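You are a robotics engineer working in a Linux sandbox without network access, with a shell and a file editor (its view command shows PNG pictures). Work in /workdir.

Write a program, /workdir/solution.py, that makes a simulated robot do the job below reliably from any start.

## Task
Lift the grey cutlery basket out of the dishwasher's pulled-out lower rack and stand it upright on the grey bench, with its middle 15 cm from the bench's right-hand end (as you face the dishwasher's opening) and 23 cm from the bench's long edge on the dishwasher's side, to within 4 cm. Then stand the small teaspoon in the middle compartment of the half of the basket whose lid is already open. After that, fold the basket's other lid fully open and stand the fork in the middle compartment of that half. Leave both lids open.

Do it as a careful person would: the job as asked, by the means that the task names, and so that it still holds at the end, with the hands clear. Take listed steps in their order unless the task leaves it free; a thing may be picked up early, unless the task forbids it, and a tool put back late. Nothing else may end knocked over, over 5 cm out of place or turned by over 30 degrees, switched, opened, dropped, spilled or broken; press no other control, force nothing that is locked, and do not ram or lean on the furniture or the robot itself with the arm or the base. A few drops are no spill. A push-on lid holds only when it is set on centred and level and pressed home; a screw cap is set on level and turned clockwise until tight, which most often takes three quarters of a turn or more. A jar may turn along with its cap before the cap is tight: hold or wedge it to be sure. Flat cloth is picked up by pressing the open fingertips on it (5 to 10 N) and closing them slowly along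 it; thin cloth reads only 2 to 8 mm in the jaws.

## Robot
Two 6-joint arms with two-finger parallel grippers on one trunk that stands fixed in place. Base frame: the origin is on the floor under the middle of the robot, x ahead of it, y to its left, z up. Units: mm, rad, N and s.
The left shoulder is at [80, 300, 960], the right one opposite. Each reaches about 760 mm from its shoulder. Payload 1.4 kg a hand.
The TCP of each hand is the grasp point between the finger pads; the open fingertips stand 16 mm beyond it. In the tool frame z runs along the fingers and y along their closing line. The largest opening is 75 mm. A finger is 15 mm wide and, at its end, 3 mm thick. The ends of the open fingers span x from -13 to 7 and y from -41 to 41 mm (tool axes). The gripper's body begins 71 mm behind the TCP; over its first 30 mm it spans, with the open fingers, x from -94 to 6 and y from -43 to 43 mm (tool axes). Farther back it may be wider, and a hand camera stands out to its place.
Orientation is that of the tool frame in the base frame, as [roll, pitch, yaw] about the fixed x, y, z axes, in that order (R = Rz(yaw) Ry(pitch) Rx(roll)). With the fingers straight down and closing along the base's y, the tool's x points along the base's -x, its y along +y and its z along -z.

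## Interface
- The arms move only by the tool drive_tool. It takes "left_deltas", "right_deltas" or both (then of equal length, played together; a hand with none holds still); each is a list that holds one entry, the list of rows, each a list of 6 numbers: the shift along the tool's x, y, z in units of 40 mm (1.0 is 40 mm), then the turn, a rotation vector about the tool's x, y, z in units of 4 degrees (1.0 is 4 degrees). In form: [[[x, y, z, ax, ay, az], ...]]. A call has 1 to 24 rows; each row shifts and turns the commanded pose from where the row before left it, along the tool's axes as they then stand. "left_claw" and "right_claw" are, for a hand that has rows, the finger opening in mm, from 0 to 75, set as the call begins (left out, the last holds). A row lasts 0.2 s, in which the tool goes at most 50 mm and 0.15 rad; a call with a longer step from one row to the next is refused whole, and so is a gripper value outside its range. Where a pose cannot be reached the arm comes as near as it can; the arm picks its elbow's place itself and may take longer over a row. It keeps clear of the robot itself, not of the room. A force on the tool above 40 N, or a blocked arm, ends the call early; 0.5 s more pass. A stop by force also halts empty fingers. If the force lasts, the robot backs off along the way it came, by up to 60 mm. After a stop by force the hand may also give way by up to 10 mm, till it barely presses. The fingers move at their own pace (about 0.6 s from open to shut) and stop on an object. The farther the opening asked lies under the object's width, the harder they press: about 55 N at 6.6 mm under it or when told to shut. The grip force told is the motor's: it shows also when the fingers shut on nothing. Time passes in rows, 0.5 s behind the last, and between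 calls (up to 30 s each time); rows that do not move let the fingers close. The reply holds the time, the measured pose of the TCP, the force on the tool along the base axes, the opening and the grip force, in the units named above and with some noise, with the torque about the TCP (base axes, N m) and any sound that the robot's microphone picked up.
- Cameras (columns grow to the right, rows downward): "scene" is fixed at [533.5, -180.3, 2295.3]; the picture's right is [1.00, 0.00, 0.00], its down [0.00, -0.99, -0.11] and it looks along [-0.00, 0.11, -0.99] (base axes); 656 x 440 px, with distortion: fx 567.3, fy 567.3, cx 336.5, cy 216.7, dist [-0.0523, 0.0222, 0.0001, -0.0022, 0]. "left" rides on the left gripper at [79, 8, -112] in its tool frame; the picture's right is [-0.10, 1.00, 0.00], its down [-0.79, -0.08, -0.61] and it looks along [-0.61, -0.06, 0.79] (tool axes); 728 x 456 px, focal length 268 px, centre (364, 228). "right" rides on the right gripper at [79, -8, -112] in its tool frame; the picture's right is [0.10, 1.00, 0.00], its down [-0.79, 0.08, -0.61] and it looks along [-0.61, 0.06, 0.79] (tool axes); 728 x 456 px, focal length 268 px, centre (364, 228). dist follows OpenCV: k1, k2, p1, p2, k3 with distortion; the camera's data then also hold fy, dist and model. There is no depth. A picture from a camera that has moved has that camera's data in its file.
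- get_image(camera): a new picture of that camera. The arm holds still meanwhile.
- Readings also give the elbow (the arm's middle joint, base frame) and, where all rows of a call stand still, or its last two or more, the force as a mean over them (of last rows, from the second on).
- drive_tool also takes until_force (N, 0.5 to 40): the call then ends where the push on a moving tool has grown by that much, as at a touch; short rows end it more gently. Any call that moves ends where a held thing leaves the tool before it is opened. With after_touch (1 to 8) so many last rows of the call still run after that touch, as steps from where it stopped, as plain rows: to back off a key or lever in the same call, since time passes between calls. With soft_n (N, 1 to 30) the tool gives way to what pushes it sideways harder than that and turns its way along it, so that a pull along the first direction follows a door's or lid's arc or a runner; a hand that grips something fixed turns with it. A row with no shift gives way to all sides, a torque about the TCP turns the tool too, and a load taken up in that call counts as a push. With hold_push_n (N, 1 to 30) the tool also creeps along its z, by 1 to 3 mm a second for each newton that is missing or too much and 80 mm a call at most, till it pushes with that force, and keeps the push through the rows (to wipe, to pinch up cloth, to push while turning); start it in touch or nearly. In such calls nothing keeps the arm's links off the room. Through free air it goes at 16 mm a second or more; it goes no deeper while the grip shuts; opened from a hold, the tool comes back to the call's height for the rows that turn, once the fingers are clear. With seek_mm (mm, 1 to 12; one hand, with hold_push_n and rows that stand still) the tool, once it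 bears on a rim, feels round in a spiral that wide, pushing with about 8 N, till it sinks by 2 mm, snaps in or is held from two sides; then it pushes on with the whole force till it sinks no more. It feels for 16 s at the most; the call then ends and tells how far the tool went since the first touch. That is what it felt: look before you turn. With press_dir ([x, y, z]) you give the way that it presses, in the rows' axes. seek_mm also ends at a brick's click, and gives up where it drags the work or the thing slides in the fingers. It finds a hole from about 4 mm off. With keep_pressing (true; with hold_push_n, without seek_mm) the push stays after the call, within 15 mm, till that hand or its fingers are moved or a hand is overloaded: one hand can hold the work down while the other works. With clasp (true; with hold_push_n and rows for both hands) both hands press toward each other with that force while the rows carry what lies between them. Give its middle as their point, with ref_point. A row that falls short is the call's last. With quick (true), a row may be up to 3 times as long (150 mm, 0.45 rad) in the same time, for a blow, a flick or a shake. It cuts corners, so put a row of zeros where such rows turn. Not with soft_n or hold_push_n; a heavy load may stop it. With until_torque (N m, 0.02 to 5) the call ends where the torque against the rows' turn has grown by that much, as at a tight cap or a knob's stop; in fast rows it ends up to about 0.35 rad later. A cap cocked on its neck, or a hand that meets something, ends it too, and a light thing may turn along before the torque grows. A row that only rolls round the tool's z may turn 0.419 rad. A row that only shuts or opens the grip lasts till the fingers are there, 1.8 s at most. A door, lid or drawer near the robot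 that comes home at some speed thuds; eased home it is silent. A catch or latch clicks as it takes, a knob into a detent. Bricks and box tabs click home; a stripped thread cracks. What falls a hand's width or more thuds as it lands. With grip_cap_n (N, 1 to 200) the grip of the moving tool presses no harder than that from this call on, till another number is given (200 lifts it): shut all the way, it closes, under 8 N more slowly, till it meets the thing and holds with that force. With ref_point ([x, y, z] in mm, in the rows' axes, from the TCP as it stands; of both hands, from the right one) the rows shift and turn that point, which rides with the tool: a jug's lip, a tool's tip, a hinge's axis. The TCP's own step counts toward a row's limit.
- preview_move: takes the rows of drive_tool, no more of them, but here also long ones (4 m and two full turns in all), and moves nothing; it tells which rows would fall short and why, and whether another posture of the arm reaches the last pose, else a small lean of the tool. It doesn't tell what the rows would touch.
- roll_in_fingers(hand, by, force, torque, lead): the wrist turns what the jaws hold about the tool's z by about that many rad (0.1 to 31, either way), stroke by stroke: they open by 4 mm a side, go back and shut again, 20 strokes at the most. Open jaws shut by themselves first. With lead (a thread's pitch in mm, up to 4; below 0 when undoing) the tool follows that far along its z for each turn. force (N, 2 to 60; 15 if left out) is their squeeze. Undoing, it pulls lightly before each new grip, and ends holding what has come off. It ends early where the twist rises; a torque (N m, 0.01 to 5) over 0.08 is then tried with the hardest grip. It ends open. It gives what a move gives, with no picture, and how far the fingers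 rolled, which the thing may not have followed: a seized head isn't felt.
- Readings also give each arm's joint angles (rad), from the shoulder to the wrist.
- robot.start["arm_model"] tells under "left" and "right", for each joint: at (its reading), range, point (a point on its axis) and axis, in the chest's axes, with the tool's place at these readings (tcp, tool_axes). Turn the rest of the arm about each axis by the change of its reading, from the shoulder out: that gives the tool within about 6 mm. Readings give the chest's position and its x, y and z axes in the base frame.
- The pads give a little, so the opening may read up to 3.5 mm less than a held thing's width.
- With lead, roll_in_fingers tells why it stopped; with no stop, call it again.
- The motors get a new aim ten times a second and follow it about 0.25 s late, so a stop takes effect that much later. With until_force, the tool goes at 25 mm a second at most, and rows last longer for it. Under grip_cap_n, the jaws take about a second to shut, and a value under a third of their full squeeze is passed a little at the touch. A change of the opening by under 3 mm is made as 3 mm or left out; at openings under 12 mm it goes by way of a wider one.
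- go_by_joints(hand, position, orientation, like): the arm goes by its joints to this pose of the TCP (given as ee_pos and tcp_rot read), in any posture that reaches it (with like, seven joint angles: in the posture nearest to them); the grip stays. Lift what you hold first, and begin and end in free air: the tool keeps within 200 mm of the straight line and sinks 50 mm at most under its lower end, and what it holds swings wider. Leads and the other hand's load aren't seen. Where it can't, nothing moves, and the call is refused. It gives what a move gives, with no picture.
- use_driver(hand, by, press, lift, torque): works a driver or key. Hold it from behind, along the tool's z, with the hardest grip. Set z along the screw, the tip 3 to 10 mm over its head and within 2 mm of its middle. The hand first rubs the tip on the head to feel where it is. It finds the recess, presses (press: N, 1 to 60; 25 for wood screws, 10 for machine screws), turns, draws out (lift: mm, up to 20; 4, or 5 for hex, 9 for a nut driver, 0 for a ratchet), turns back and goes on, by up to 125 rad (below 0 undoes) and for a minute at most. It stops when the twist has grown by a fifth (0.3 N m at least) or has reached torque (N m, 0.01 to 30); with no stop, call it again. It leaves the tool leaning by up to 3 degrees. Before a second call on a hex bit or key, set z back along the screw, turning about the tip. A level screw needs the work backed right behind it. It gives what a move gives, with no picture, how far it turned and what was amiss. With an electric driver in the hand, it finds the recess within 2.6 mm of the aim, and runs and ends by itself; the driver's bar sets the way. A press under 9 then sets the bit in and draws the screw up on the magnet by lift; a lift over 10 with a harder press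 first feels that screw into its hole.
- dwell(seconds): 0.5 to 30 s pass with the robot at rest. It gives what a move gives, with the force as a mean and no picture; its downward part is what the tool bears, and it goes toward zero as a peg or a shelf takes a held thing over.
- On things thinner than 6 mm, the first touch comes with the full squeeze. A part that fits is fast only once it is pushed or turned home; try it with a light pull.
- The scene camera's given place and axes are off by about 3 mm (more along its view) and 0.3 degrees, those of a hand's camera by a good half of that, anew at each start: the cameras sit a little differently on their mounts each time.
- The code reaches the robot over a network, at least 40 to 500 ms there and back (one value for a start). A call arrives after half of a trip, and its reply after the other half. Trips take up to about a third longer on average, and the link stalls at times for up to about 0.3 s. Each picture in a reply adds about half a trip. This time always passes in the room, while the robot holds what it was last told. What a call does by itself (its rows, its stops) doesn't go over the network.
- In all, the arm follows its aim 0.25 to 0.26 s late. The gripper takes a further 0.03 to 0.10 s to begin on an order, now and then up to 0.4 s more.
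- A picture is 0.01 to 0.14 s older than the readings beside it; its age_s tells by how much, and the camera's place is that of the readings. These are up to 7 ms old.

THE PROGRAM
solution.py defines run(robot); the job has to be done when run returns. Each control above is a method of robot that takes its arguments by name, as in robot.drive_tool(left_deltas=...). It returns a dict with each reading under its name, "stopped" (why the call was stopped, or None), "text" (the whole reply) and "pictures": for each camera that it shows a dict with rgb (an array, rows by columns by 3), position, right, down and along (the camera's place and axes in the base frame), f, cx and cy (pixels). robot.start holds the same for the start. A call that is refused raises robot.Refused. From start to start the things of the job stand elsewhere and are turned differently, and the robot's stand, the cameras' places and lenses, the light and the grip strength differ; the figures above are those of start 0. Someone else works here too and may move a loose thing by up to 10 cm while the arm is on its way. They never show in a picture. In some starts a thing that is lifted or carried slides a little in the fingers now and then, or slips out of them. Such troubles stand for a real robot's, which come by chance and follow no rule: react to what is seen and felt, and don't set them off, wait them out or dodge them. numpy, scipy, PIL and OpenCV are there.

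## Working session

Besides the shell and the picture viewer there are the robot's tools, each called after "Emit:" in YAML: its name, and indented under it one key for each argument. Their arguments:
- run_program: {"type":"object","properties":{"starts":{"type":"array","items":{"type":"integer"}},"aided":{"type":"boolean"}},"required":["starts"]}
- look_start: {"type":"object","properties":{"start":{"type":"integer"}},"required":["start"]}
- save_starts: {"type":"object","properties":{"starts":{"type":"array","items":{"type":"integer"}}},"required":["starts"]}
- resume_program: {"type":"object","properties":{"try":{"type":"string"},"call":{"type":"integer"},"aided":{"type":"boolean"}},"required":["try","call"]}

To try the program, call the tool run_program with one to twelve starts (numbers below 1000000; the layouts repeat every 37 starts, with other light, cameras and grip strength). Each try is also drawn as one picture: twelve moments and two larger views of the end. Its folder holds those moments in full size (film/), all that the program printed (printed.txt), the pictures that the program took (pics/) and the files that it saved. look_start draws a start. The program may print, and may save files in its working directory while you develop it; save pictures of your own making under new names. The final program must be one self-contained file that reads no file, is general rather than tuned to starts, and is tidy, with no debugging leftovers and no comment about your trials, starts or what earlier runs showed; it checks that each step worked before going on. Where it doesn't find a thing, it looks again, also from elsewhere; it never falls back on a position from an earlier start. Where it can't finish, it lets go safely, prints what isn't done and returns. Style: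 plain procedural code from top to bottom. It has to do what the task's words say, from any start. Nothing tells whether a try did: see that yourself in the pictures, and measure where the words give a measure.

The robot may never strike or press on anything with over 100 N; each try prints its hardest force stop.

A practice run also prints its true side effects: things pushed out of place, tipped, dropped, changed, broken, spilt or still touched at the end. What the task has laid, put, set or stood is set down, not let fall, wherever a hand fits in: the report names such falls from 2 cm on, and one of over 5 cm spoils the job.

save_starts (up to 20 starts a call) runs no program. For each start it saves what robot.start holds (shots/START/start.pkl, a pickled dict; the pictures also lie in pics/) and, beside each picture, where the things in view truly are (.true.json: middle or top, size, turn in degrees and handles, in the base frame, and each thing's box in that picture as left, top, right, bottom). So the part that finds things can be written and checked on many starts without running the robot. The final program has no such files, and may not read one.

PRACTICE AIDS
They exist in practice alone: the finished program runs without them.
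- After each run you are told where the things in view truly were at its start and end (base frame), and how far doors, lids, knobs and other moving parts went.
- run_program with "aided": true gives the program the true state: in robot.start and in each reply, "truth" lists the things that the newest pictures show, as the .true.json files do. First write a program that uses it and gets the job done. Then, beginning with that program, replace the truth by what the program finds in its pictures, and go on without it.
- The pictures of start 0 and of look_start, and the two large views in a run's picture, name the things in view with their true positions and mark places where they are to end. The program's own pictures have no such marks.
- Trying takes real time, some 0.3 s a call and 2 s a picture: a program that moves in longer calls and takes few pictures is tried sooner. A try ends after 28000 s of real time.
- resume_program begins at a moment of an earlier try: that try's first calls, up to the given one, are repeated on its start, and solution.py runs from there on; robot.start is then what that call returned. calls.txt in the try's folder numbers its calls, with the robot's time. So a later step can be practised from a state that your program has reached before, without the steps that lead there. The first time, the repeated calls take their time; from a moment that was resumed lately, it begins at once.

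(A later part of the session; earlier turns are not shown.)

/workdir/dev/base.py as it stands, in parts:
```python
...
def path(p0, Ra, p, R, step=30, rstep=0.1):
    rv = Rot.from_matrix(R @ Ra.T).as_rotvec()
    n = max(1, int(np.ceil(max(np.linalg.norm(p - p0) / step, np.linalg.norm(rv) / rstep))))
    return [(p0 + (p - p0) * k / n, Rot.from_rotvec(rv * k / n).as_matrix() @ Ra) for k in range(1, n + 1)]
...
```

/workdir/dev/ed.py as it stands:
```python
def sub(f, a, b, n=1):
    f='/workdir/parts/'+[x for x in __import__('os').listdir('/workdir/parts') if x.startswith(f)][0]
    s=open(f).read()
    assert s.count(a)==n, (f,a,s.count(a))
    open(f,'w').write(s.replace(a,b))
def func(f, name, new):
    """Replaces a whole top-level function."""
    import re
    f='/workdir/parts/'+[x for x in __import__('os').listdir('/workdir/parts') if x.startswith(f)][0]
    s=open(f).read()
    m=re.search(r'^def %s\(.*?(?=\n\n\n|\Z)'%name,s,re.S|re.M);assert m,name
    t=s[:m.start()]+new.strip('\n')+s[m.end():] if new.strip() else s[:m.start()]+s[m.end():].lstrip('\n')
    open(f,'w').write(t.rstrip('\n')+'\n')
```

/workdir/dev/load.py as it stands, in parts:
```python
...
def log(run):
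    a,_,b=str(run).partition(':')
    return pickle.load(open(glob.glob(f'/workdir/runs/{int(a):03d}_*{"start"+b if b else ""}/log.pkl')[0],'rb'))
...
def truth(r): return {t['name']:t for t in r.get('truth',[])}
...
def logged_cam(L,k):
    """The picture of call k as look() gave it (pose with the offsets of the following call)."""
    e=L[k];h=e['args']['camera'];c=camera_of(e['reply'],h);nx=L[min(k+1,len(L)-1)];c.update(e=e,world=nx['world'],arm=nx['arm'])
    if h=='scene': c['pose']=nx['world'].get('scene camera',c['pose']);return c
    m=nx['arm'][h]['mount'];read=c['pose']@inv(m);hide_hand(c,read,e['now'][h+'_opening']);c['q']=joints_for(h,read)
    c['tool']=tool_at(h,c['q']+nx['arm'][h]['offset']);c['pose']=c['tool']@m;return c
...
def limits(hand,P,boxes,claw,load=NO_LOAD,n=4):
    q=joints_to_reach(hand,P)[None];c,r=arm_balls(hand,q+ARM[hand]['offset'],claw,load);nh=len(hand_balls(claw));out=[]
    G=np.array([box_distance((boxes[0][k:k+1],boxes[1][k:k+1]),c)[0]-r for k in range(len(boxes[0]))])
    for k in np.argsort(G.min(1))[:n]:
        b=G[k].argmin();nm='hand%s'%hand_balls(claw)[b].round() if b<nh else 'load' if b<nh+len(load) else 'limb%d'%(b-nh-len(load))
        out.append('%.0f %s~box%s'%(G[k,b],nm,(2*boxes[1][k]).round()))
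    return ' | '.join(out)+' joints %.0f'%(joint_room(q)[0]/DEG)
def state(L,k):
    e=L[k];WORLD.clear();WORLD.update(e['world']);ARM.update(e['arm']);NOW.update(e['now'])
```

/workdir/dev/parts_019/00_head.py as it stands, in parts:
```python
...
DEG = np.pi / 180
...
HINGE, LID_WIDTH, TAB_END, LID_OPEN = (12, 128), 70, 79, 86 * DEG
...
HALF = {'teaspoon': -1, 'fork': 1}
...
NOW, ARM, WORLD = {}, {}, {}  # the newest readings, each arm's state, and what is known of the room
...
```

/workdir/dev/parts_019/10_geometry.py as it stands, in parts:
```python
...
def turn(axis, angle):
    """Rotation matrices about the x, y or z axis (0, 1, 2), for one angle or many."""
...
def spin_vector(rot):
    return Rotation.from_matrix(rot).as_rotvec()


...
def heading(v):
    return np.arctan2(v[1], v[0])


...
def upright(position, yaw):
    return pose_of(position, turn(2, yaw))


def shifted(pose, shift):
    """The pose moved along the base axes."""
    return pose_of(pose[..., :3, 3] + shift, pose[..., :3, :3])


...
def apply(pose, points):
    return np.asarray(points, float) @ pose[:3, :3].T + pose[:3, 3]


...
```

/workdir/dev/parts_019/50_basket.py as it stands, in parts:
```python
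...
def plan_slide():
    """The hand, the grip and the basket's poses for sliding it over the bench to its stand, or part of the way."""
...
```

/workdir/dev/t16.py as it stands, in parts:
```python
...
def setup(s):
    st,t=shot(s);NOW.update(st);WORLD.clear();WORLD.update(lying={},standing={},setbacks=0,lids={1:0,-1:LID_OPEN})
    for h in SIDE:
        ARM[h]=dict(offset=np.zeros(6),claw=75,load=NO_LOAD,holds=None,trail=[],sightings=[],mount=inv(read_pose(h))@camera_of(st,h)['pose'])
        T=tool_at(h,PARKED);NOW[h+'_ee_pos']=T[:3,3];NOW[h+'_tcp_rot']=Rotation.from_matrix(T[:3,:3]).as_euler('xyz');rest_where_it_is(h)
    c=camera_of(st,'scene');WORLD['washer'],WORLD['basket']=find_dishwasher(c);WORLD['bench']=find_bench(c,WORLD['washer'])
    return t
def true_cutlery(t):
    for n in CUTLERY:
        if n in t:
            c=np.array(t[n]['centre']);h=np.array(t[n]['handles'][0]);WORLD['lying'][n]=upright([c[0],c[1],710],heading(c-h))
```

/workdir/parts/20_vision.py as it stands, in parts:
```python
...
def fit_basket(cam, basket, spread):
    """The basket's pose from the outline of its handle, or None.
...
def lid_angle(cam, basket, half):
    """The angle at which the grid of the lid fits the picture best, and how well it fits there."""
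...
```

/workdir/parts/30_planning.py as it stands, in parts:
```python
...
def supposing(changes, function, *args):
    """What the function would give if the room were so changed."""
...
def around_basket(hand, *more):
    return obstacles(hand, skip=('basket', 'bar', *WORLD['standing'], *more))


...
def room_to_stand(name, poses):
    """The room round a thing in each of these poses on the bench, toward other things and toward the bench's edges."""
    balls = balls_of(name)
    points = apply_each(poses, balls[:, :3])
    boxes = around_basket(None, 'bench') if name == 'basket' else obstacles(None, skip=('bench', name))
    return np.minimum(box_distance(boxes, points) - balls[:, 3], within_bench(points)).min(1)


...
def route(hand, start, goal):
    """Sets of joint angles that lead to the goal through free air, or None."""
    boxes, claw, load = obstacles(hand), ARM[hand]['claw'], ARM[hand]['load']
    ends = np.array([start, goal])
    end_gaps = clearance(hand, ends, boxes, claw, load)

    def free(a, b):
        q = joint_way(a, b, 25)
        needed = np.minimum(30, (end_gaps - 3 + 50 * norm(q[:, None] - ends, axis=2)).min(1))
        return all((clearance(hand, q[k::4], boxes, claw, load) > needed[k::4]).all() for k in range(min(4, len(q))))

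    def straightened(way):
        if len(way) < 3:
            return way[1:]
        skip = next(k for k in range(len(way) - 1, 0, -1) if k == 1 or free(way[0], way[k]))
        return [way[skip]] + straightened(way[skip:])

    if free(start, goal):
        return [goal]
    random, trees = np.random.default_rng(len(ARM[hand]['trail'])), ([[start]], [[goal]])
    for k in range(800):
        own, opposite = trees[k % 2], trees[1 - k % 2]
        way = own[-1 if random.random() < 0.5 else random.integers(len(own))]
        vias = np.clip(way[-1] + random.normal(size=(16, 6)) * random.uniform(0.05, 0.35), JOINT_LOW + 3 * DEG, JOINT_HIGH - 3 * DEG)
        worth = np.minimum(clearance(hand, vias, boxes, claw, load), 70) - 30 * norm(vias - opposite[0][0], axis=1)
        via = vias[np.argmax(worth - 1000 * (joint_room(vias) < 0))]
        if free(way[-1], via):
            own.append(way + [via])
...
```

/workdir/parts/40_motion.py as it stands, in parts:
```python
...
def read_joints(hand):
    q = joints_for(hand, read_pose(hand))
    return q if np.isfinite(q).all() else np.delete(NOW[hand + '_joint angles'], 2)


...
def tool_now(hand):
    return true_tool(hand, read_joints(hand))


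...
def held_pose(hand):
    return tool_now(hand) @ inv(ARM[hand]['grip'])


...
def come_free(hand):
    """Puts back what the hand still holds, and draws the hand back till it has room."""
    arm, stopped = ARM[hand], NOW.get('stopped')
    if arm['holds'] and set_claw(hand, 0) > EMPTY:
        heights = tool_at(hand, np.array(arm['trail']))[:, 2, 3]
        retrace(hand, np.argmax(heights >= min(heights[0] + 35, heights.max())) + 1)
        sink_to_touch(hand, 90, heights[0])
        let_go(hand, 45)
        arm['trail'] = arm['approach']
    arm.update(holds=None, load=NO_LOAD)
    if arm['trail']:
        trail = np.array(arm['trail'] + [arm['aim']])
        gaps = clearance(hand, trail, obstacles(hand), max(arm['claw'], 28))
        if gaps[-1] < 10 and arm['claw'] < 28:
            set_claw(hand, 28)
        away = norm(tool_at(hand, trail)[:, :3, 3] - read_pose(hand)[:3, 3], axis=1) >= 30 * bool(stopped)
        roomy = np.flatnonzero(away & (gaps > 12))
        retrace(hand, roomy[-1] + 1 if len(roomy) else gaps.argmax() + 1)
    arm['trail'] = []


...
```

```bash
cd /workdir; export OMP_NUM_THREADS=1 OPENBLAS_NUM_THREADS=1; head -22 runs/021_start12/printed.txt | cut -c1-200; cat dev/v2.py; python3 dev/v2.py 21:12 26 54 | cut -c1-220; cat dev/v3.py
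```

```text
find teaspoon [394.4 114.  710. ] {'teaspoon': array([387.4, 107.1])}
find fork [331.  280.1 710. ] {'fork': array([326.1, 275.2])}
basket off by [ 361.7 -180.7  127.1]
stand [379.8 -85.5 710. ] -104.9 worth 20.041188382095527 20.041188382095527 5
TEST stand [417.  -40.6 710. ] -117.12327723223285
carry right [-57.   0.   0.] 1.0 6.0 [417.  -40.6 710. ] -117.12327723223285 23.15594482421875
basket seen [0.8 0.6 3.2] [ 62.2 -51.7  24. ]
24 lifted r t 57.9 p [ 748.  -281.9 1214. ] err [  6.5  -0.2 -39.6] [-0.2  5.9  0. ] F [0.1, -0.1, -2.4] open 13.3
27 foot miss [-10.6  -6.5 208.3] r t 68.1 p [ 427.3  -26.8 1129.7] err [  3.3   0.1 -18.6] [-1.8  3.7 -0.7] F [0.9, -0.7, 0.7] open 13.3
held miss [ 5.   1.8 -0. ] -0.7609955983083839
29 foot miss [-10.7  -6.3 190.5] r t 69.2 p [ 421.8  -28.2 1111.9] err [  3.    0.3 -19.1] [-1.8  3.7 -0.6] F [3.7, 1.4, 1.0] open 13.3
30 foot miss [-12.   -8.  133.5] r t 70.6 p [ 421.   -30.  1054.9] err [  2.2  -1.5 -16.7] [-1.8  3.8 -0.6] F [-0.3, 0.3, 0.0] open 13.3
held miss [-0.6  1.9 -0. ] 0.3411996106396674
32 foot miss [-12.4  -7.   75.6] r t 72.1 p [420.9 -31.3 997.1] err [  1.4  -0.8 -17.1] [-1.7  3.7 -0.3] F [-1.0, 1.0, 0.2] open 13.3
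33 foot miss [ 2.   7.7 60.2] r t 73.3 p [413.7 -27.4 982.8] err [-5.8  3.1 13.2] [ 1.2 -2.   3.4] F [-2.9, -0.2, 7.1] open 13.3
Setback: the basket meets something on its way down
   at call 33 t 73.3 ['place_basket', 'set_basket_down']
Setback: the right arm finds no free way
   at call 54 t 104.4 ['place_basket', 'find_basket', '<genexpr>', 'look_from_above', 'park', 'travel']
Setback: the right arm finds no free way
   at call 54 t 104.4 ['place_basket', 'find_basket', '<genexpr>', 'look_from_above', 'park', 'travel']
Setback: the right arm finds no free way
from load import *
st,L=log(sys.argv[1]);a=int(sys.argv[2]);b=int(sys.argv[3]) if len(sys.argv)>3 else None
for e in L[a:b]:
    r=e['reply']
    if e['call']=='drive_tool':
        h='left' if 'left_deltas' in e['args'] else 'right'
        NOW.update(r);ARM.update(e['arm']);T,A=tool_now(h),tool_aimed(h)
        print(e['n'],h[0],'/'.join(e['where'][-4:-1]),len(e['args'][h+'_deltas'][0]),'t',r['t'],T[:3,3],'err',T[:3,3]-A[:3,3],spin_vector(T[:3,:3]@A[:3,:3].T)/DEG,'bias',ARM[h]['bias']/DEG,r[h+'_opening'],r[h+'_force'],r['stopped'] or '',r.get('sound',''))
    else: print(e['n'],e['call'],e['args'])
27 r place_basket/set_basket_down/glide 7 t 68.1 [ 427.3  -26.8 1129.7] err [  3.3   0.1 -18.6] [-1.8  3.7 -0.7] bias [-0.   0.7 -0.8  0.7  0.1 -0.1] 13.3 [0.9, -0.7, 0.7]  
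28 get_image {'camera': 'scene'}
29 r place_basket/set_basket_down/glide 2 t 69.2 [ 421.8  -28.2 1111.9] err [  3.    0.3 -19.1] [-1.8  3.7 -0.6] bias [-0.   0.7 -0.8  0.7  0.1 -0.1] 13.3 [3.7, 1.4, 1.0]  
30 r place_basket/set_basket_down/glide 4 t 70.6 [ 421.   -30.  1054.9] err [  2.2  -1.5 -16.7] [-1.8  3.8 -0.6] bias [-0.   0.7 -0.8  0.7  0.1 -0.1] 13.3 [-0.3, 0.3, 0.0]  
31 get_image {'camera': 'scene'}
32 r place_basket/set_basket_down/glide 4 t 72.1 [420.9 -31.3 997.1] err [  1.4  -0.8 -17.1] [-1.7  3.7 -0.3] bias [-0.   0.7 -0.8  0.7  0.1 -0.1] 13.3 [-1.0, 1.0, 0.2]  
33 r place_basket/set_basket_down/glide 3 t 73.3 [413.7 -27.4 982.8] err [-5.8  3.1 13.2] [ 1.2 -2.   3.4] bias [-0.   0.7 -0.8  0.7  0.1 -0.1] 13.3 [-2.9, -0.2, 7.1]  
34 r recover/come_free/set_claw 3 t 74.4 [413.7 -27.3 982.8] err [-5.8  3.2 13.2] [ 1.2 -2.   3.5] bias [-0.   0.7 -0.8  0.7  0.1 -0.1] 13.3 [-3.0, -1.9, 5.4]  
35 r recover/come_free/retrace 24 t 79.8 [ 429.3  -26.4 1234.1] err [-312.2  255.3  145.2] [-1.9 10.  76.8] bias [-0.   0.7 -0.8  0.7  0.1 -0.1] 13.3 [-6.1, -3.3, -7.4]  
36 r recover/come_free/retrace 24 t 85.2 [ 613.8 -309.2 1248.6] err [-127.7  -27.5  159.8] [ 0.9  7.2 25.5] bias [-0.   0.7 -0.8  0.7  0.1 -0.1] 13.3 [-6.6, 0.8, -5.8]  
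37 r recover/come_free/retrace 24 t 90.5 [ 744.6 -281.5 1066.9] err [  3.1   0.2 -21.9] [-0.1  5.6  0.2] bias [-0.   0.7 -0.8  0.7  0.1 -0.1] 13.3 [-3.9, 0.2, -0.9]  
38 r recover/come_free/retrace 1 t 91.3 [ 745.4 -280.4 1064.7] err [  3.9   1.3 -24.1] [0.  4.5 0.2] bias [-0.   0.7 -0.8  0.7  0.1 -0.1] 13.3 [1.1, 0.5, 1.9]  
39 r come_free/sink_to_touch/glide 1 t 92.1 [ 745.2 -281.2 1063.6] err [  3.7   0.5 -21.3] [0.1 3.8 0.1] bias [-0.   0.7 -0.8  0.7  0.1 -0.1] 13.3 [0.3, -0.3, 0.5]  
40 r come_free/sink_to_touch/glide 1 t 92.9 [ 744.5 -280.9 1062.5] err [  3.    0.8 -18.4] [0.1 3.3 0.2] bias [-0.   0.7 -0.8  0.7  0.1 -0.1] 13.3 [-2.7, -1.1, 0.6]  
41 r come_free/sink_to_touch/glide 1 t 93.6 [ 744.7 -280.9 1061.7] err [  3.2   0.8 -15.1] [0.1 2.9 0.1] bias [-0.   0.7 -0.8  0.7  0.1 -0.1] 13.3 [0.3, -0.5, 1.4]  
42 r come_free/sink_to_touch/glide 1 t 94.4 [ 744.8 -281.1 1060.5] err [  3.3   0.6 -12.3] [0.1 2.3 0.2] bias [-0.   0.7 -0.8  0.7  0.1 -0.1] 13.3 [-0.2, 0.3, 1.2]  
43 r come_free/sink_to_touch/glide 1 t 95.2 [ 744.6 -281.1 1059.4] err [ 3.1  0.6 -9.4] [0.3 1.9 0.1] bias [-0.   0.7 -0.8  0.7  0.1 -0.1] 13.3 [-3.3, -0.9, 0.8]  
44 r come_free/sink_to_touch/glide 1 t 95.9 [ 745.  -281.3 1058.3] err [ 3.5  0.4 -6.5] [0.4 1.4 0.1] bias [-0.   0.7 -0.8  0.7  0.1 -0.1] 13.3 [0.1, -0.4, 1.6]  
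45 r come_free/sink_to_touch/glide 1 t 96.7 [ 744.4 -281.7 1057.6] err [ 2.9  0.  -3.3] [0.5 0.9 0.1] bias [-0.   0.7 -0.8  0.7  0.1 -0.1] 13.3 [0.0, 1.0, 0.9]  
46 r come_free/sink_to_touch/glide 1 t 97.5 [ 744.1 -281.4 1056. ] err [ 2.6  0.3 -0.8] [0.5 0.4 0. ] bias [-0.   0.7 -0.8  0.7  0.1 -0.1] 13.3 [-0.8, -1.8, 1.2]  
47 r come_free/sink_to_touch/glide 1 t 98.2 [ 744.1 -280.9 1055.1] err [2.6 0.8 2.3] [0.6 0.1 0.2] bias [-0.   0.7 -0.8  0.7  0.1 -0.1] 13.3 [-0.2, -1.5, 1.1]  
48 r come_free/sink_to_touch/glide 1 t 99.0 [ 743.9 -281.2 1054.4] err [2.4 0.5 5.6] [ 0.5 -0.4  0.1] bias [-0.   0.7 -0.8  0.7  0.1 -0.1] 13.3 [-3.0, -1.4, 2.4]  
49 r come_free/sink_to_touch/glide 1 t 99.8 [ 744.5 -281.2 1053.8] err [3.  0.5 9. ] [ 0.4 -0.8  0.1] bias [-0.   0.7 -0.8  0.7  0.1 -0.1] 13.3 [-1.1, -0.1, 2.8]  
50 r come_free/sink_to_touch/glide 1 t 100.6 [ 744.1 -281.1 1052.9] err [ 2.6  0.6 12.1] [ 0.3 -1.1  0.1] bias [-0.   0.7 -0.8  0.7  0.1 -0.1] 13.3 [1.7, 0.6, 4.6]  
51 r come_free/sink_to_touch/glide 1 t 101.3 [ 744.  -281.6 1052.9] err [ 2.5  0.1 16. ] [ 0.4 -1.5  0. ] bias [-0.   0.7 -0.8  0.7  0.1 -0.1] 13.3 [0.5, 0.6, 4.9]  
52 r come_free/sink_to_touch/glide 1 t 102.1 [ 743.8 -281.4 1052.8] err [ 2.3  0.3 19.9] [ 0.2 -1.8  0. ] bias [-0.   0.7 -0.8  0.7  0.1 -0.1] 13.3 [-0.5, -0.7, 5.6]  
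53 r recover/come_free/let_go 2 t 103.1 [ 744.2 -281.2 1053.8] err [0.4 0.2 1. ] [0. 0. 0.] bias [-0.   0.7 -0.8  0.7  0.1 -0.1] 13.3 [-3.2, -0.8, 0.2]  
54 r come_free/let_go/set_claw 3 t 104.4 [ 744.6 -281.7 1053.9] err [ 0.8 -0.3  1.1] [0.  0.1 0.1] bias [-0.   0.7 -0.8  0.7  0.1 -0.1] 45.5 [-6.5, -0.6, 0.0]  
from load import *
for run in sys.argv[1:]:
    st,L=log(run);print('==',run);last={}
    for k,e in enumerate(L):
        t=truth(e['reply'])
        for n in ('cutlery basket','teaspoon','fork'):
            b=t.get(n)
            if b and e['call']=='get_image' and (n not in last or norm(np.array(b['centre'])-last[n])>2.5):
                last[n]=np.array(b['centre']);W=L[min(k+1,len(L)-1)]['world']
                M=W.get('basket') if n[0]=='c' else W['lying'].get(n)
                print(e['n'],e['args']['camera'],'/'.join(e['where'][-4:-1]),n,b['centre'],b.get('yaw'),b.get('tilt'),'model',(M[:3,3],round(heading(M[:,0])/DEG,1)) if M is not None else None)
```

View /workdir/runs/021_start12/film.png

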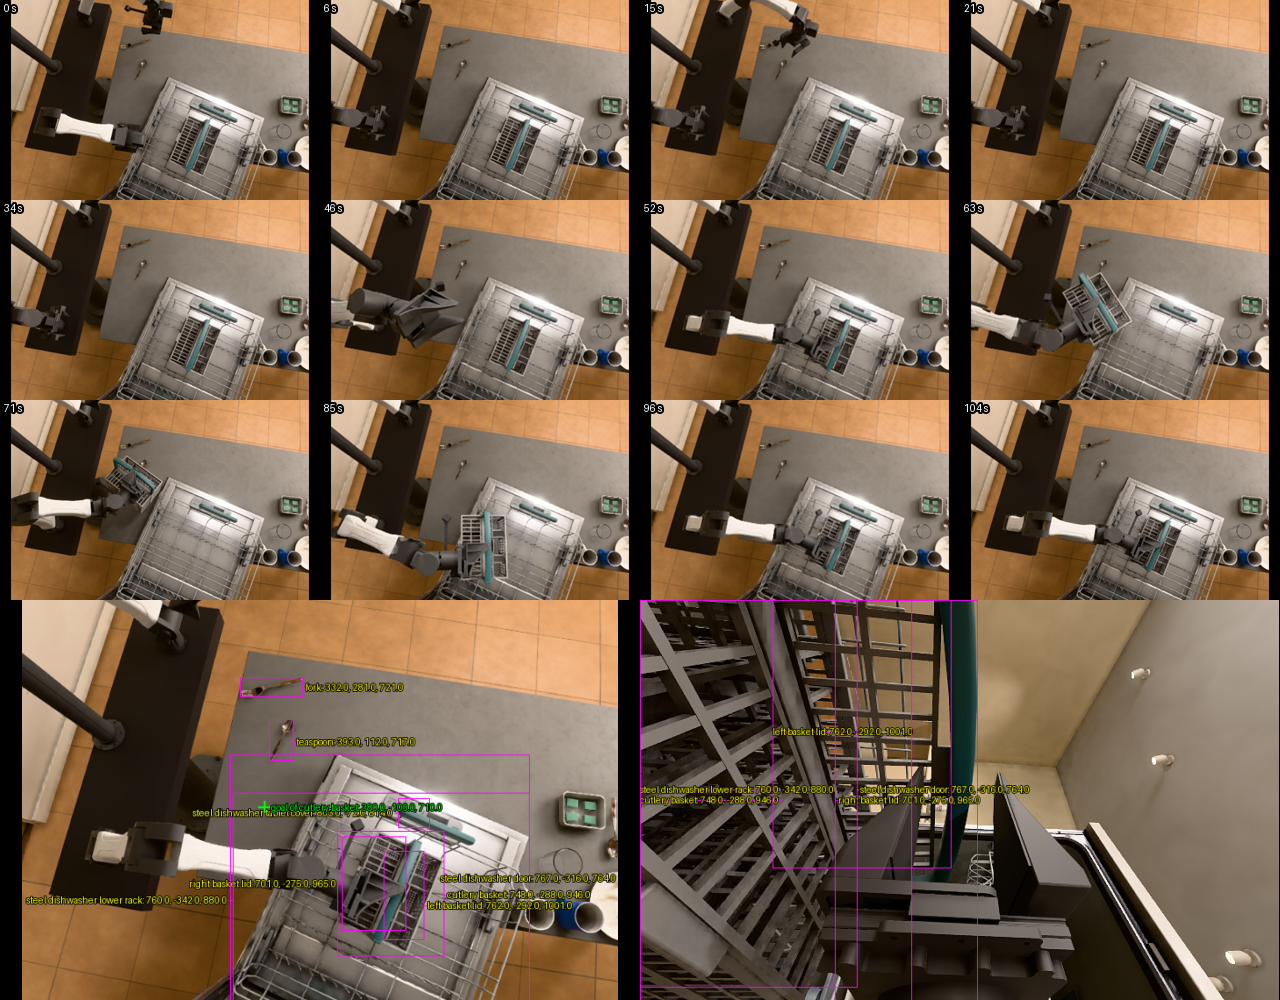

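```bash
cd /workdir; export OMP_NUM_THREADS=1 OPENBLAS_NUM_THREADS=1; cat dev/t52.py dev/t16.py; cat > dev/t85.py <<'P'
from load import *
st,L=log('21:12');state(L,31)
s=upright([417,-40.6,710],-117.12*DEG);print(room_to_stand('basket',s[None]),apply(inv(WORLD['washer']),apply(s,[[-81,112,0],[81,112,0]])))
for k in (27,30):
    t=truth(L[k]['reply']);print({n:(v.get('centre'),v.get('yaw'),v.get('tilt')) for n,v in t.items()})
print(WORLD['washer'][:3,3],heading(WORLD['washer'][:,0])/DEG)
for k in (31,32,33):
    state(L,k+1);H=held_pose('right');print(H[:3,3],spin_vector(H[:3,:3]@turn(2,117.12*DEG))/DEG,apply(inv(WORLD['washer']),apply(H,[[-81,112,0],[81,112,0]])))
    q=read_joints('right');print(q/DEG,limits('right',tool_now('right'),around_basket('right'),14))
P
python3 dev/t85.py
```

```text
from t16 import *
for s in map(int,sys.argv[1:]):
    t=setup(s);true_cutlery(t);hand,grip,stand=plan_carry();S=WORLD['stand'];R=np.random.default_rng(s);L=dict(WORLD['lying'])
    for stage in range(4):
        WORLD['lids']={1:LID_OPEN*(stage>1),-1:LID_OPEN};WORLD['standing']=dict(list(HALF.items())[:(stage+1)//2]);WORLD['lying']={n:p for n,p in L.items() if n not in WORLD['standing']}
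        for k in range(3):
            while True:
                d=R.uniform(-100,100,3)*[1,1,0];B=shifted(S,d);WORLD['basket']=B
                if 40<norm(d)<100 and room_to_stand('basket',B[None])[0]>-3: break
            t0=time.time();print(s,'stage',stage,d,end=' ')
            try: plan_slide()
            except Setback as e: print(e)
            print('    %.1fs'%(time.time()-t0))
from load import *
def setup(s):
    st,t=shot(s);NOW.update(st);WORLD.clear();WORLD.update(lying={},standing={},setbacks=0,lids={1:0,-1:LID_OPEN})
    for h in SIDE:
        ARM[h]=dict(offset=np.zeros(6),claw=75,load=NO_LOAD,holds=None,trail=[],sightings=[],mount=inv(read_pose(h))@camera_of(st,h)['pose'])
        T=tool_at(h,PARKED);NOW[h+'_ee_pos']=T[:3,3];NOW[h+'_tcp_rot']=Rotation.from_matrix(T[:3,:3]).as_euler('xyz');rest_where_it_is(h)
    c=camera_of(st,'scene');WORLD['washer'],WORLD['basket']=find_dishwasher(c);WORLD['bench']=find_bench(c,WORLD['washer'])
    return t
def true_cutlery(t):
    for n in CUTLERY:
        if n in t:
            c=np.array(t[n]['centre']);h=np.array(t[n]['handles'][0]);WORLD['lying'][n]=upright([c[0],c[1],710],heading(c-h))
[-15.] [[-285.    43.3  710. ]
 [-319.3 -115.   710. ]]
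{'cutlery basket': ([422.0, -34.0, 1027.0], -118.0, 10), 'loading bench': (None, -180.0, None), 'teaspoon': ([393.0, 112.0, 717.0], 73.0, 0), 'right basket lid': ([401.0, -74.0, 1053.0], None, None), 'fork': ([332.0, 281.0, 721.0], -153.0, 0), 'left basket lid': ([435.0, -14.0, 1078.0], None, None)}
{'cutlery basket': ([415.0, -36.0, 951.0], -117.0, 10), 'loading bench': (None, -180.0, None), 'teaspoon': ([393.0, 112.0, 717.0], 73.0, 0), 'basket middle left well': (None, -117.0, None), 'right basket lid': ([395.0, -76.0, 978.0], None, None), 'fork': ([332.0, 281.0, 721.0], -153.0, 0), 'basket middle right well': (None, -117.0, None), 'left basket lid': ([427.0, -15.0, 1003.0], None, None)}
[ 817.9 -134.7    0. ] -14.89999999999999
[404.6 -47.6 785.6] [-7.   6.5 -0.1] [[-295.8   31.7  767.8]
 [-329.5 -124.6  793.6]]
[ 17.6  16.3 131.6 -43.2  45.6  84.7] 72 hand[-91.  -9. -55.   2.]~box[520. 508. 145.] | 122 limb4~box[96. 96. 69.] | 142 hand[-84. -34. -73.  12.]~box[550. 610.  45.] | 175 hand[-84. -34. -73.  12.]~box[600. 638.  80.] joints 33
[419.  -32.9 770.2] [-4.2  0.6  3.3] [[-288.4   58.3  767. ]
 [-313.6 -101.3  778.5]]
[ 17.7  22.9 133.6 -58.7  41.9  85.5] 74 hand[-84. -34. -73.  12.]~box[520. 508. 145.] | 119 limb4~box[96. 96. 69.] | 128 hand[-84. -34. -73.  12.]~box[550. 610.  45.] | 160 hand[-84. -34. -73.  12.]~box[600. 638.  80.] joints 29
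[419.1 -32.6 770.2] [-4.2  0.6  3.4] [[-288.5   58.9  767.1]
 [-313.4 -100.8  778.4]]
[ 17.7  23.  133.5 -58.8  41.8  85.6] 73 hand[-84. -34. -73.  12.]~box[520. 508. 145.] | 118 limb4~box[96. 96. 69.] | 128 hand[-84. -34. -73.  12.]~box[550. 610.  45.] | 160 hand[-84. -34. -73.  12.]~box[600. 638.  80.] joints 29
```

```bash
cd /workdir; export OMP_NUM_THREADS=1 OPENBLAS_NUM_THREADS=1; python3 - <<'P'
import sys;sys.path.insert(0,'dev')
from ed import *
sub('40',"roomy = np.flatnonzero(away & (gaps > 12))","roomy = np.flatnonzero(away & (gaps > 25))")
sub('30',"needed = np.minimum(30, (end_gaps - 3 + 50 * norm(q[:, None] - ends, axis=2)).min(1))","needed = np.minimum(30, (end_gaps - 3 + widening * norm(q[:, None] - ends, axis=2)).min(1))")
sub('30',"""    ends = np.array([start, goal])
""","""    ends, widening = np.array([start, goal]), 50 / (1 + WORLD['setbacks'] / 2)
""")
sub('30',"np.random.default_rng(len(ARM[hand]['trail'])), ([[start]], [[goal]])","np.random.default_rng(WORLD['setbacks']), ([[start]], [[goal]])")
P
cat > dev/t86.py <<'P'
from t16 import *
import io,contextlib
for s in map(int,sys.argv[1:]):
    t=setup(s);true_cutlery(t);WORLD['stand']=S=supposing({'lying':{}},plan_stand);R=np.random.default_rng(s);L=dict(WORLD['lying'])
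    for stage in range(4):
        WORLD['lids']={1:LID_OPEN*(stage>1),-1:LID_OPEN};WORLD['standing']=dict(list(HALF.items())[:(stage+1)//2]);WORLD['lying']={n:p for n,p in L.items() if n not in WORLD['standing']}
        for k in range(4):
            for _ in range(500):
                d=R.uniform(-100,100,3)*[1,1,0];a=R.uniform(-.3,.3);B=shifted(S@upright([0,0,0],a),d);WORLD['basket']=B
                if 40<norm(d)<100 and room_to_stand('basket',B[None])[0]>-3: break
            t0=time.time();f=io.StringIO()
            with contextlib.redirect_stdout(f):
                try: plan_slide();ok='ok'
                except Setback as e: ok='NO'
            print(s,'stage',stage,d[:2],round(a/DEG),ok,f.getvalue().splitlines()[-1][:100],'%.1fs'%(time.time()-t0))
P
(python3 dev/t86.py 0 12 > /tmp/a.txt 2>&1 &); python3 dev/t86.py 5 21 > /tmp/b.txt 2>&1; sleep 5; cat /tmp/a.txt /tmp/b.txt
```

```text
stand [332.4 -33.  710. ] -104.9 worth 21.57952880859375 21.57952880859375 5
0 stage 0 [ 8.7 87. ] -17 ok slide 5 5 25.07574462890625 left [-78.5 -75.  109. ] [ 0.  0. -1.] room 21.57952880859375 0.1s
0 stage 0 [-2.8 77.9] -5 ok slide 4 4 25.07574462890625 left [-78.5 -75.  109. ] [ 0.  0. -1.] room 21.57952880859375 0.1s
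0 stage 0 [-21.7  78.1] 4 ok slide 5 5 25.075767517089844 left [-78.5 -75.  109. ] [ 0.  0. -1.] room 20.052612883692092 0.2s
0 stage 0 [-9.9 59.3] -15 ok slide 4 4 25.254592895507812 right [-78.5 -45.  109. ] [ 0.  0. -1.] room 21.57952880859375 0.2s
0 stage 1 [-19.1 -60.3] 3 ok slide 4 4 14.817811965942383 left [-78.5  90.  109. ] [ 0.   0.3 -0.9] room 17.01574006715788 0.1s
0 stage 1 [-40.3  34.4] 15 ok slide 4 4 14.81778335571289 left [-78.5  90.  109. ] [ 0.   0.3 -0.9] room 18.332777359926325 0.1s
0 stage 1 [-27.  -78.9] 15 ok slide 5 5 14.817754745483398 left [-78.5  90.  109. ] [ 0.   0.3 -0.9] room 15.917463124175526 0.1s
0 stage 1 [-11.9  90.9] -3 ok slide 5 5 14.81778335571289 left [-78.5  90.  109. ] [ 0.   0.3 -0.9] room 21.57952880859375 0.2s
0 stage 2 [-17.1  46.9] 15 ok slide 4 4 25.075767517089844 left [ 78.5 -75.  109. ] [ 0.  0. -1.] room 21.57952880859375 0.2s
0 stage 2 [-18.7  82. ] 11 ok slide 5 5 25.075759887695312 left [ 78.5 -75.  109. ] [ 0.  0. -1.] room 21.4385986328125 0.2s
0 stage 2 [-16.9  66. ] -5 ok slide 4 4 25.075775146484375 left [ 78.5 -75.  109. ] [ 0.  0. -1.] room 21.57952880859375 0.2s
0 stage 2 [-36.8 -63.5] 11 ok slide 4 4 25.075782775878906 right [ 78.5  15.  109. ] [ 0.  0. -1.] room 19.05106482291353 0.2s
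0 stage 3 [33.6 91.7] 9 ok slide 5 5 14.817754745483398 left [-78.5  90.  109. ] [ 0.   0.3 -0.9] room 21.57952880859375 0.2s
0 stage 3 [-0.  48.8] -4 ok slide 3 3 14.439088821411133 right [ -45.  -110.5  109. ] [ 0.  0. -1.] room 21.57952880859375 0.1s
0 stage 3 [ 1.5 57.9] 3 ok slide 3 3 14.439088821411133 right [ -45.  -110.5  109. ] [ 0.  0. -1.] room 21.57952880859375 0.1s
0 stage 3 [ 0.7 50.7] -1 ok slide 3 3 14.439088821411133 right [ -45.  -110.5  109. ] [ 0.  0. -1.] room 21.57952880859375 0.1s
stand [376.5 -86.8 710. ] -104.9 worth 20.041188382095527 20.041188382095527 5
12 stage 0 [-6.4 85.5] -11 ok slide 5 5 25.075759887695312 left [-78.5 -75.  109. ] [ 0.  0. -1.] room 7.000833511352539 0.1s
12 stage 0 [34.1 89.3] 13 ok slide 5 5 25.075767517089844 left [-78.5 -75.  109. ] [ 0.  0. -1.] room 6.64715576171875 0.1s
12 stage 0 [-18.4 -56.1] 6 ok slide 3 3 25.075759887695312 left [-78.5 -75.  109. ] [ 0.  0. -1.] room 16.545135498046875 0.1s
12 stage 0 [-3.  70.8] -14 ok slide 4 4 25.075759887695312 left [-78.5 -75.  109. ] [ 0.  0. -1.] room 11.823583602905273 0.1s
12 stage 1 [-18.2 -47.7] 10 ok slide 3 3 17.0408935546875 right [ -30.  -110.5  109. ] [ 0.2  0.  -1. ] room 16.78540560517729 0.1s
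12 stage 1 [-6.1 99.2] -7 ok slide 5 5 14.439088821411133 right [ -45.  -110.5  109. ] [ 0.  0. -1.] room 20.041188382095527 0.1s
12 stage 1 [-18.8  77.2] 2 ok slide 4 4 14.439088821411133 right [ -45.  -110.5  109. ] [ 0.  0. -1.] room 20.041188382095527 0.1s
12 stage 1 [-16.2 -91.8] 12 ok slide 5 5 17.0408935546875 right [ -30.  -110.5  109. ] [ 0.2  0.  -1. ] room 13.60528564453125 0.1s
12 stage 2 [-33.6 -60.2] 15 ok slide 4 4 25.075790405273438 right [ 78.5 -30.  109. ] [ 0.  0. -1.] room 18.370635986328125 0.1s
12 stage 2 [-30.  -43.3] 11 ok slide 3 3 25.075775146484375 right [ 78.5 -75.  109. ] [ 0.  0. -1.] room 20.041188382095527 0.1s
12 stage 2 [-1.1 57. ] 13 ok slide 3 3 25.075759887695312 right [ 78.5 -60.  109. ] [ 0.  0. -1.] room 20.041188382095527 0.1s
12 stage 2 [-3.9 58. ] -7 ok slide 3 3 25.075775146484375 right [ 78.5 -30.  109. ] [ 0.  0. -1.] room 20.041188382095527 0.1s
12 stage 3 [-19.5 -93.7] 6 ok slide 5 5 17.040863037109375 right [ -30.  -110.5  109. ] [ 0.2  0.  -1. ] room 12.223114013671875 0.1s
12 stage 3 [-1.2 92.9] -15 ok slide 5 5 14.81778335571289 left [-78.5  90.  109. ] [ 0.   0.3 -0.9] room 20.041188382095527 0.1s
12 stage 3 [27.8 53.9] 1 ok slide 4 4 14.439088821411133 right [ -45.  -110.5  109. ] [ 0.  0. -1.] room 20.041188382095527 0.1s
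12 stage 3 [ -3.5 -46.2] 7 ok slide 3 3 17.040908813476562 right [ -30.  -110.5  109. ] [ 0.2  0.  -1. ] room 20.041188382095527 0.1s
stand [330.4 -72.5 710. ] -105.0 worth 24.182373046875 24.182373046875 6
5 stage 0 [-13.   94.8] 12 ok slide 5 5 25.25457763671875 right [-78.5 -60.  109. ] [ 0.  0. -1.] room 24.182373046875 0.1s
5 stage 0 [-10.3  59.8] -6 ok slide 4 4 25.254589080810547 right [-78.5  30.  109. ] [ 0.  0. -1.] room 24.182373046875 0.1s
5 stage 0 [-26.4  90.2] 15 ok slide 5 5 25.07577133178711 left [-78.5 -75.  109. ] [ 0.  0. -1.] room 24.182373046875 0.1s
5 stage 0 [-23.9  42.7] 15 ok slide 4 4 25.25457763671875 right [-78.5  30.  109. ] [ 0.  0. -1.] room 24.182373046875 0.1s
5 stage 1 [42.6 69.5] 2 ok slide 5 5 14.439088821411133 right [ -45.  -110.5  109. ] [ 0.  0. -1.] room 23.82421875 0.1s
5 stage 1 [-4.1 91.7] -3 ok slide 5 5 14.439088821411133 right [ -45.  -110.5  109. ] [ 0.  0. -1.] room 24.182373046875 0.2s
5 stage 1 [18.8 47.5] 7 ok slide 3 3 17.040897369384766 right [ -30.  -110.5  109. ] [ 0.2  0.  -1. ] room 24.182373046875 0.1s
5 stage 1 [20.2 77.2] -5 ok slide 4 4 14.439058303833008 right [ -45.  -110.5  109. ] [ 0.  0. -1.] room 24.182373046875 0.1s
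5 stage 2 [-24.9  41.4] 11 ok slide 3 3 25.075759887695312 right [ 78.5 -75.  109. ] [ 0.  0. -1.] room 24.182373046875 0.1s
5 stage 2 [20.3 96.2] -9 ok slide 5 5 25.075775146484375 right [ 78.5  15.  109. ] [ 0.  0. -1.] room 24.182373046875 0.2s
5 stage 2 [22.3 84.3] 12 ok slide 5 5 25.075767517089844 right [ 78.5 -60.  109. ] [ 0.  0. -1.] room 24.182373046875 0.1s
5 stage 2 [-20.8  56.3] 4 ok slide 4 4 25.075759887695312 right [ 78.5 -75.  109. ] [ 0.  0. -1.] room 24.182373046875 0.2s
5 stage 3 [ -4.  -50.2] 15 ok slide 4 4 14.439088821411133 right [-45.  110.5 109. ] [ 0.  0. -1.] room 17.666615490078073 0.1s
5 stage 3 [13.4 60.9] -6 ok slide 4 4 14.439088821411133 right [ -45.  -110.5  109. ] [ 0.  0. -1.] room 24.182373046875 0.2s
5 stage 3 [-15.2 -56.9] 12 ok slide 3 3 14.439081192016602 right [-45.  110.5 109. ] [ 0.  0. -1.] room 24.182373046875 0.1s
5 stage 3 [ 7.7 52.8] -1 ok slide 3 3 17.04090118408203 right [ -30.  -110.5  109. ] [ 0.2  0.  -1. ] room 24.182373046875 0.1s
stand [328.8 -36.3 710. ] -104.70000000000002 worth 21.467075668470198 21.467075668470198 5
21 stage 0 [-14.  -61.8] -11 ok slide 4 4 25.254566192626953 right [-78.5 -60.  109. ] [ 0.  0. -1.] room 14.781067530099136 0.2s
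21 stage 0 [-15.7 -48.8] 14 ok slide 3 3 25.254566192626953 right [-78.5  30.  109. ] [ 0.  0. -1.] room 20.66590440512948 0.1s
21 stage 0 [26.9 90. ] -3 ok slide 5 5 25.075759887695312 left [-78.5 -75.  109. ] [ 0.  0. -1.] room 6.265045166015625 0.2s
21 stage 0 [21.9 67.4] -9 ok slide 4 4 25.075775146484375 left [-78.5 -45.  109. ] [ 0.  0. -1.] room 10.382857322692871 0.2s
21 stage 1 [-16.   86.6] 6 ok slide 5 5 14.817811965942383 left [-78.5  90.  109. ] [ 0.   0.3 -0.9] room 10.045377096822051 0.2s
21 stage 1 [ 9.4 63.7] -8 ok slide 4 4 14.439088821411133 right [ -45.  -110.5  109. ] [ 0.  0. -1.] room 14.13714599609375 0.2s
21 stage 1 [ 5.  80.8] 14 ok slide 5 5 14.439088821411133 right [ -45.  -110.5  109. ] [ 0.  0. -1.] room 13.16122579528701 0.1s
21 stage 1 [-22.8 -41.5] -5 ok slide 3 3 16.856891632080078 right [ -30.  -110.5  109. ] [ 0.2  0.  -1. ] room 15.947261810302734 0.1s
21 stage 2 [ 9.3 58.7] -16 ok slide 4 4 25.07574462890625 left [ 78.5 -75.  109. ] [ 0.  0. -1.] room 14.386077880859375 0.2s
21 stage 2 [-39.9 -73.2] 13 ok slide 5 5 25.075790405273438 right [ 78.5 -75.  109. ] [ 0.  0. -1.] room 12.125167846679688 0.2s
21 stage 2 [-2.  53.7] -13 ok slide 3 3 25.075775146484375 right [ 78.5 -30.  109. ] [ 0.  0. -1.] room 18.14546175785796 0.1s
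21 stage 2 [-15.6 -74.4] 10 ok slide 4 4 25.075759887695312 right [ 78.5 -45.  109. ] [ 0.  0. -1.] room 19.106231689453125 0.1s
21 stage 3 [-22.3  95.7] 9 ok slide 5 5 14.81778335571289 left [-78.5  90.  109. ] [ 0.   0.3 -0.9] room 21.65191650390625 0.2s
21 stage 3 [ 3.  92.9] -4 ok slide 5 5 14.81778335571289 left [-78.5  90.  109. ] [ 0.   0.3 -0.9] room 21.65191650390625 0.2s
21 stage 3 [-28.1 -53.7] 9 ok slide 4 4 14.817754745483398 left [-78.5  90.  109. ] [ 0.   0.3 -0.9] room 18.118896484375 0.1s
21 stage 3 [-37.2  69.4] 15 ok slide 4 4 14.817754745483398 left [-78.5  90.  109. ] [ 0.   0.3 -0.9] room 21.65191650390625 0.1s
```

```bash
cd /workdir; export OMP_NUM_THREADS=1 OPENBLAS_NUM_THREADS=1; head -24 runs/021_start0/printed.txt | cut -c1-180; cat > dev/t85.py <<'P'
from load import *
st,L=log('21:0');state(L,len(L)-1)
print(WORLD['basket'][:3,3],heading(WORLD['basket'][:,0])/DEG,{k:v/DEG for k,v in WORLD['lids'].items()},WORLD['lying'].keys(),read_joints('left')/DEG,read_joints('right')/DEG)
for k,e in enumerate(L):
    if k and e['world']['lids']!=L[k-1]['world']['lids']: print(k,L[k-1]['where'],{k:v/DEG for k,v in e['world']['lids'].items()})
P
python3 dev/t85.py
```

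```text
find teaspoon [426.9 248.7 710. ] {'teaspoon': array([430.8, 244.2])}
find fork [222.1 224.7 710. ] {'fork': array([219.6, 223.4])}
basket off by [ 364.4 -184.4  127. ]
stand [330.4 -34.7 710. ] -104.9 worth 21.467075668470198 21.467075668470198 7
TEST stand [322.3  20.2 710. ] -88.24903400305072
carry right [-57.   0.   0.] 1.0 3.0 [322.3  20.2 710. ] -88.24903400305072 23.1361083984375
basket seen [ 0.6 -2.3  2.8] [ 63.8 -67.4  24. ]
24 lifted r t 61.9 p [ 695.9 -237.6 1219.1] err [  5.2  -0.1 -34. ] [-0.9  5.  -0.1] F [-9.1, -1.0, -6.4] open 13.5
27 foot miss [ -2.8  -4.1 208.7] r t 75.7 p [ 326.3   25.8 1131.8] err [  4.1   1.3 -12.2] [-1.5  1.8 -0.8] F [0.5, 0.1, 0.4] open 13.5
held miss [ 1.1 -2.1  0. ] -0.6205145204953401
29 foot miss [ -2.   -5.  190.7] r t 77.4 p [ 325.    27.  1113.8] err [  4.1   0.4 -11.7] [-1.5  1.6 -0.8] F [0.8, 0.4, 0.1] open 13.5
30 foot miss [ -4.2  -5.6 129.8] r t 79.2 p [ 323.    26.9 1052.9] err [  2.1   0.3 -12.3] [-1.6  1.7 -0.8] F [-0.5, -0.2, -0.2] open 13.5
held miss [-0.4 -0.4  0. ] -0.13924964339268783
32 foot miss [-5.5 -5.7 76.4] r t 81.3 p [321.7  26.7 999.5] err [  0.4  -0.3 -11.1] [-1.5  1.5 -0.8] F [0.6, 0.0, -0.3] open 13.5
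33 foot miss [-4.5 -5.9 30.8] r t 82.9 p [322.2  26.5 953.9] err [  0.9  -0.5 -10.6] [-1.4  1.4 -0.8] F [-0.2, -0.9, -0.6] open 13.5
44 touch r t 93.7 p [321.8  27.3 925.2] err [0.6 0.3 4.6] [ 0.9 -1.3  0.7] F [-2.0, -1.3, 3.1] open 13.5
45 righted r t 95.0 p [322.9  18.8 923.9] err [1.3 3.1 7.3] [ 1.2 -1.6  0.4] F [2.1, 3.3, 2.8] open 13.5
47 let go r t 97.8 p [322.8  19.3 924.3] err [-0.1  0.5  0.4] [-0.   0.1 -0. ] F [-1.4, -0.7, 1.6] open 36.4
basket off by [-7.5 75.9  0. ]
slide 4 4 0.4721360206604004 right [ -60.  -110.5  109. ] [ 0.  0. -1.] room 22.090423583984375
slide 3 4 0.4721360206604004 right [ -60.  -110.5  109. ] [ 0.  0. -1.] room 22.090423583984375
slide 2 4 0.4721360206604004 right [ -60.  -110.5  109. ] [ 0.  0. -1.] room 22.090423583984375
slide 1 4 0.4721360206604004 right [ -60.  -110.5  109. ] [ 0.  0. -1.] room 22.090423583984375
Setback: there is no way to slide the basket to its place
[325.   23.2 710. ] -87.29199821092996 {1: np.float64(1.75), -1: np.float64(71.5)} dict_keys(['teaspoon', 'fork']) [ -0.5 -45.2 112.5  77.9  89.5  -0.2] [ -0.1 -44.9 112.2  77.5  89.9  -0. ]
16 ['attempt', 'place_basket', 'take_basket', 'measure_basket', 'look_from', 'look'] {1: np.float64(1.75), -1: np.float64(71.5)}
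```

```bash
cd /workdir; export OMP_NUM_THREADS=1 OPENBLAS_NUM_THREADS=1; cat > dev/t87.py <<'P'
from load import *
import os
for d in sorted(glob.glob('/workdir/runs/0[1-9][0-9]_start*')):
    r=int(d.split('/')[-1][:3]);s=d.split('start')[-1]
    if r<18 or not os.path.exists(d+'/log.pkl'): continue
    st,L=log(f'{r}:{s}');out=[]
    for k,e in enumerate(L):
        if e['call']!='get_image' or 'measure_basket' not in e['where']: continue
        c=logged_cam(L,k);B=fit_basket(c,e['world']['basket'],[14,14,10,0.004,0.004,0.02])
        if B is None: continue
        half=np.sign(apply(inv(B),c['pose'][:3,3])[0]);a,f=lid_angle(c,B,half);T=truth(e['reply'])
        t=T.get('right basket lid' if half>0 else 'left basket lid',{})
        tv=[v for kk,v in t.items() if kk in('at','value','angle','joint')]
        out.append('%s%+d:%.0f/%.2f'%(e['where'][-4][:4],half,a/DEG,f))
    print(r,s,' '.join(out))
P
python3 dev/t87.py
```

```text
18 0 take+1:2/0.76 open-1:87/0.80 put_-1:92/0.71 open+1:1/0.74 open+1:90/0.59 put_+1:86/0.55 open+1:88/0.50 open-1:91/0.72
18 13 take+1:2/0.76 open-1:90/0.76 put_-1:92/0.68
18 8 take+1:2/0.75 open-1:87/0.77 put_-1:86/0.72 open+1:2/0.81 open+1:86/0.57 put_+1:89/0.52 open+1:86/0.49 open-1:90/0.84
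19 13 take+1:1/0.76 open-1:92/0.70 pois-1:91/0.58 open+1:2/0.80 open+1:86/0.55 pois+1:84/0.43 open+1:85/0.51 open-1:90/0.79
19 21 take+1:2/0.78 open-1:90/0.79 pois-1:90/0.70 open+1:2/0.81 open+1:84/0.59 pois+1:87/0.55 open+1:85/0.51 open-1:91/0.71
19 30 take+1:2/0.76 open-1:90/0.75 pois-1:90/0.66 open+1:0/0.77 open+1:89/0.49 pois+1:86/0.40 pois+1:86/0.13 pois+1:86/0.36 open+1:85/0.44 open-1:90/0.82
20 53 take+1:0/0.75 open-1:88/0.77 pois-1:90/0.72 open+1:1/0.87 open+1:85/0.47 pois+1:92/0.51 open+1:83/0.46 open-1:90/0.83
20 54 take+1:2/0.77 open-1:91/0.71 pois-1:90/0.68 pois-1:91/0.69 pois-1:90/0.66 pois-1:92/0.71 open+1:0/0.87 open+1:86/0.63 pois+1:86/0.61 open+1:92/0.43 open-1:90/0.77 open+1:21/0.15 open+1:92/0.48 open-1:92/0.82
20 58 take+1:2/0.79 open-1:92/0.73 pois-1:91/0.71 open+1:-0/0.88 open+1:85/0.58 pois+1:91/0.40 open+1:86/0.56 open-1:89/0.81
20 62 take+1:2/0.72 open-1:92/0.75 pois-1:90/0.78 open+1:-0/0.86 open+1:86/0.47 pois+1:87/0.46 open+1:83/0.45 open-1:90/0.75
21 0 take+1:2/0.77
21 12 take+1:2/0.75
21 17 take+1:2/0.78 slid+1:-0/0.80
21 5 take+1:1/0.71 slid+1:1/0.83
```

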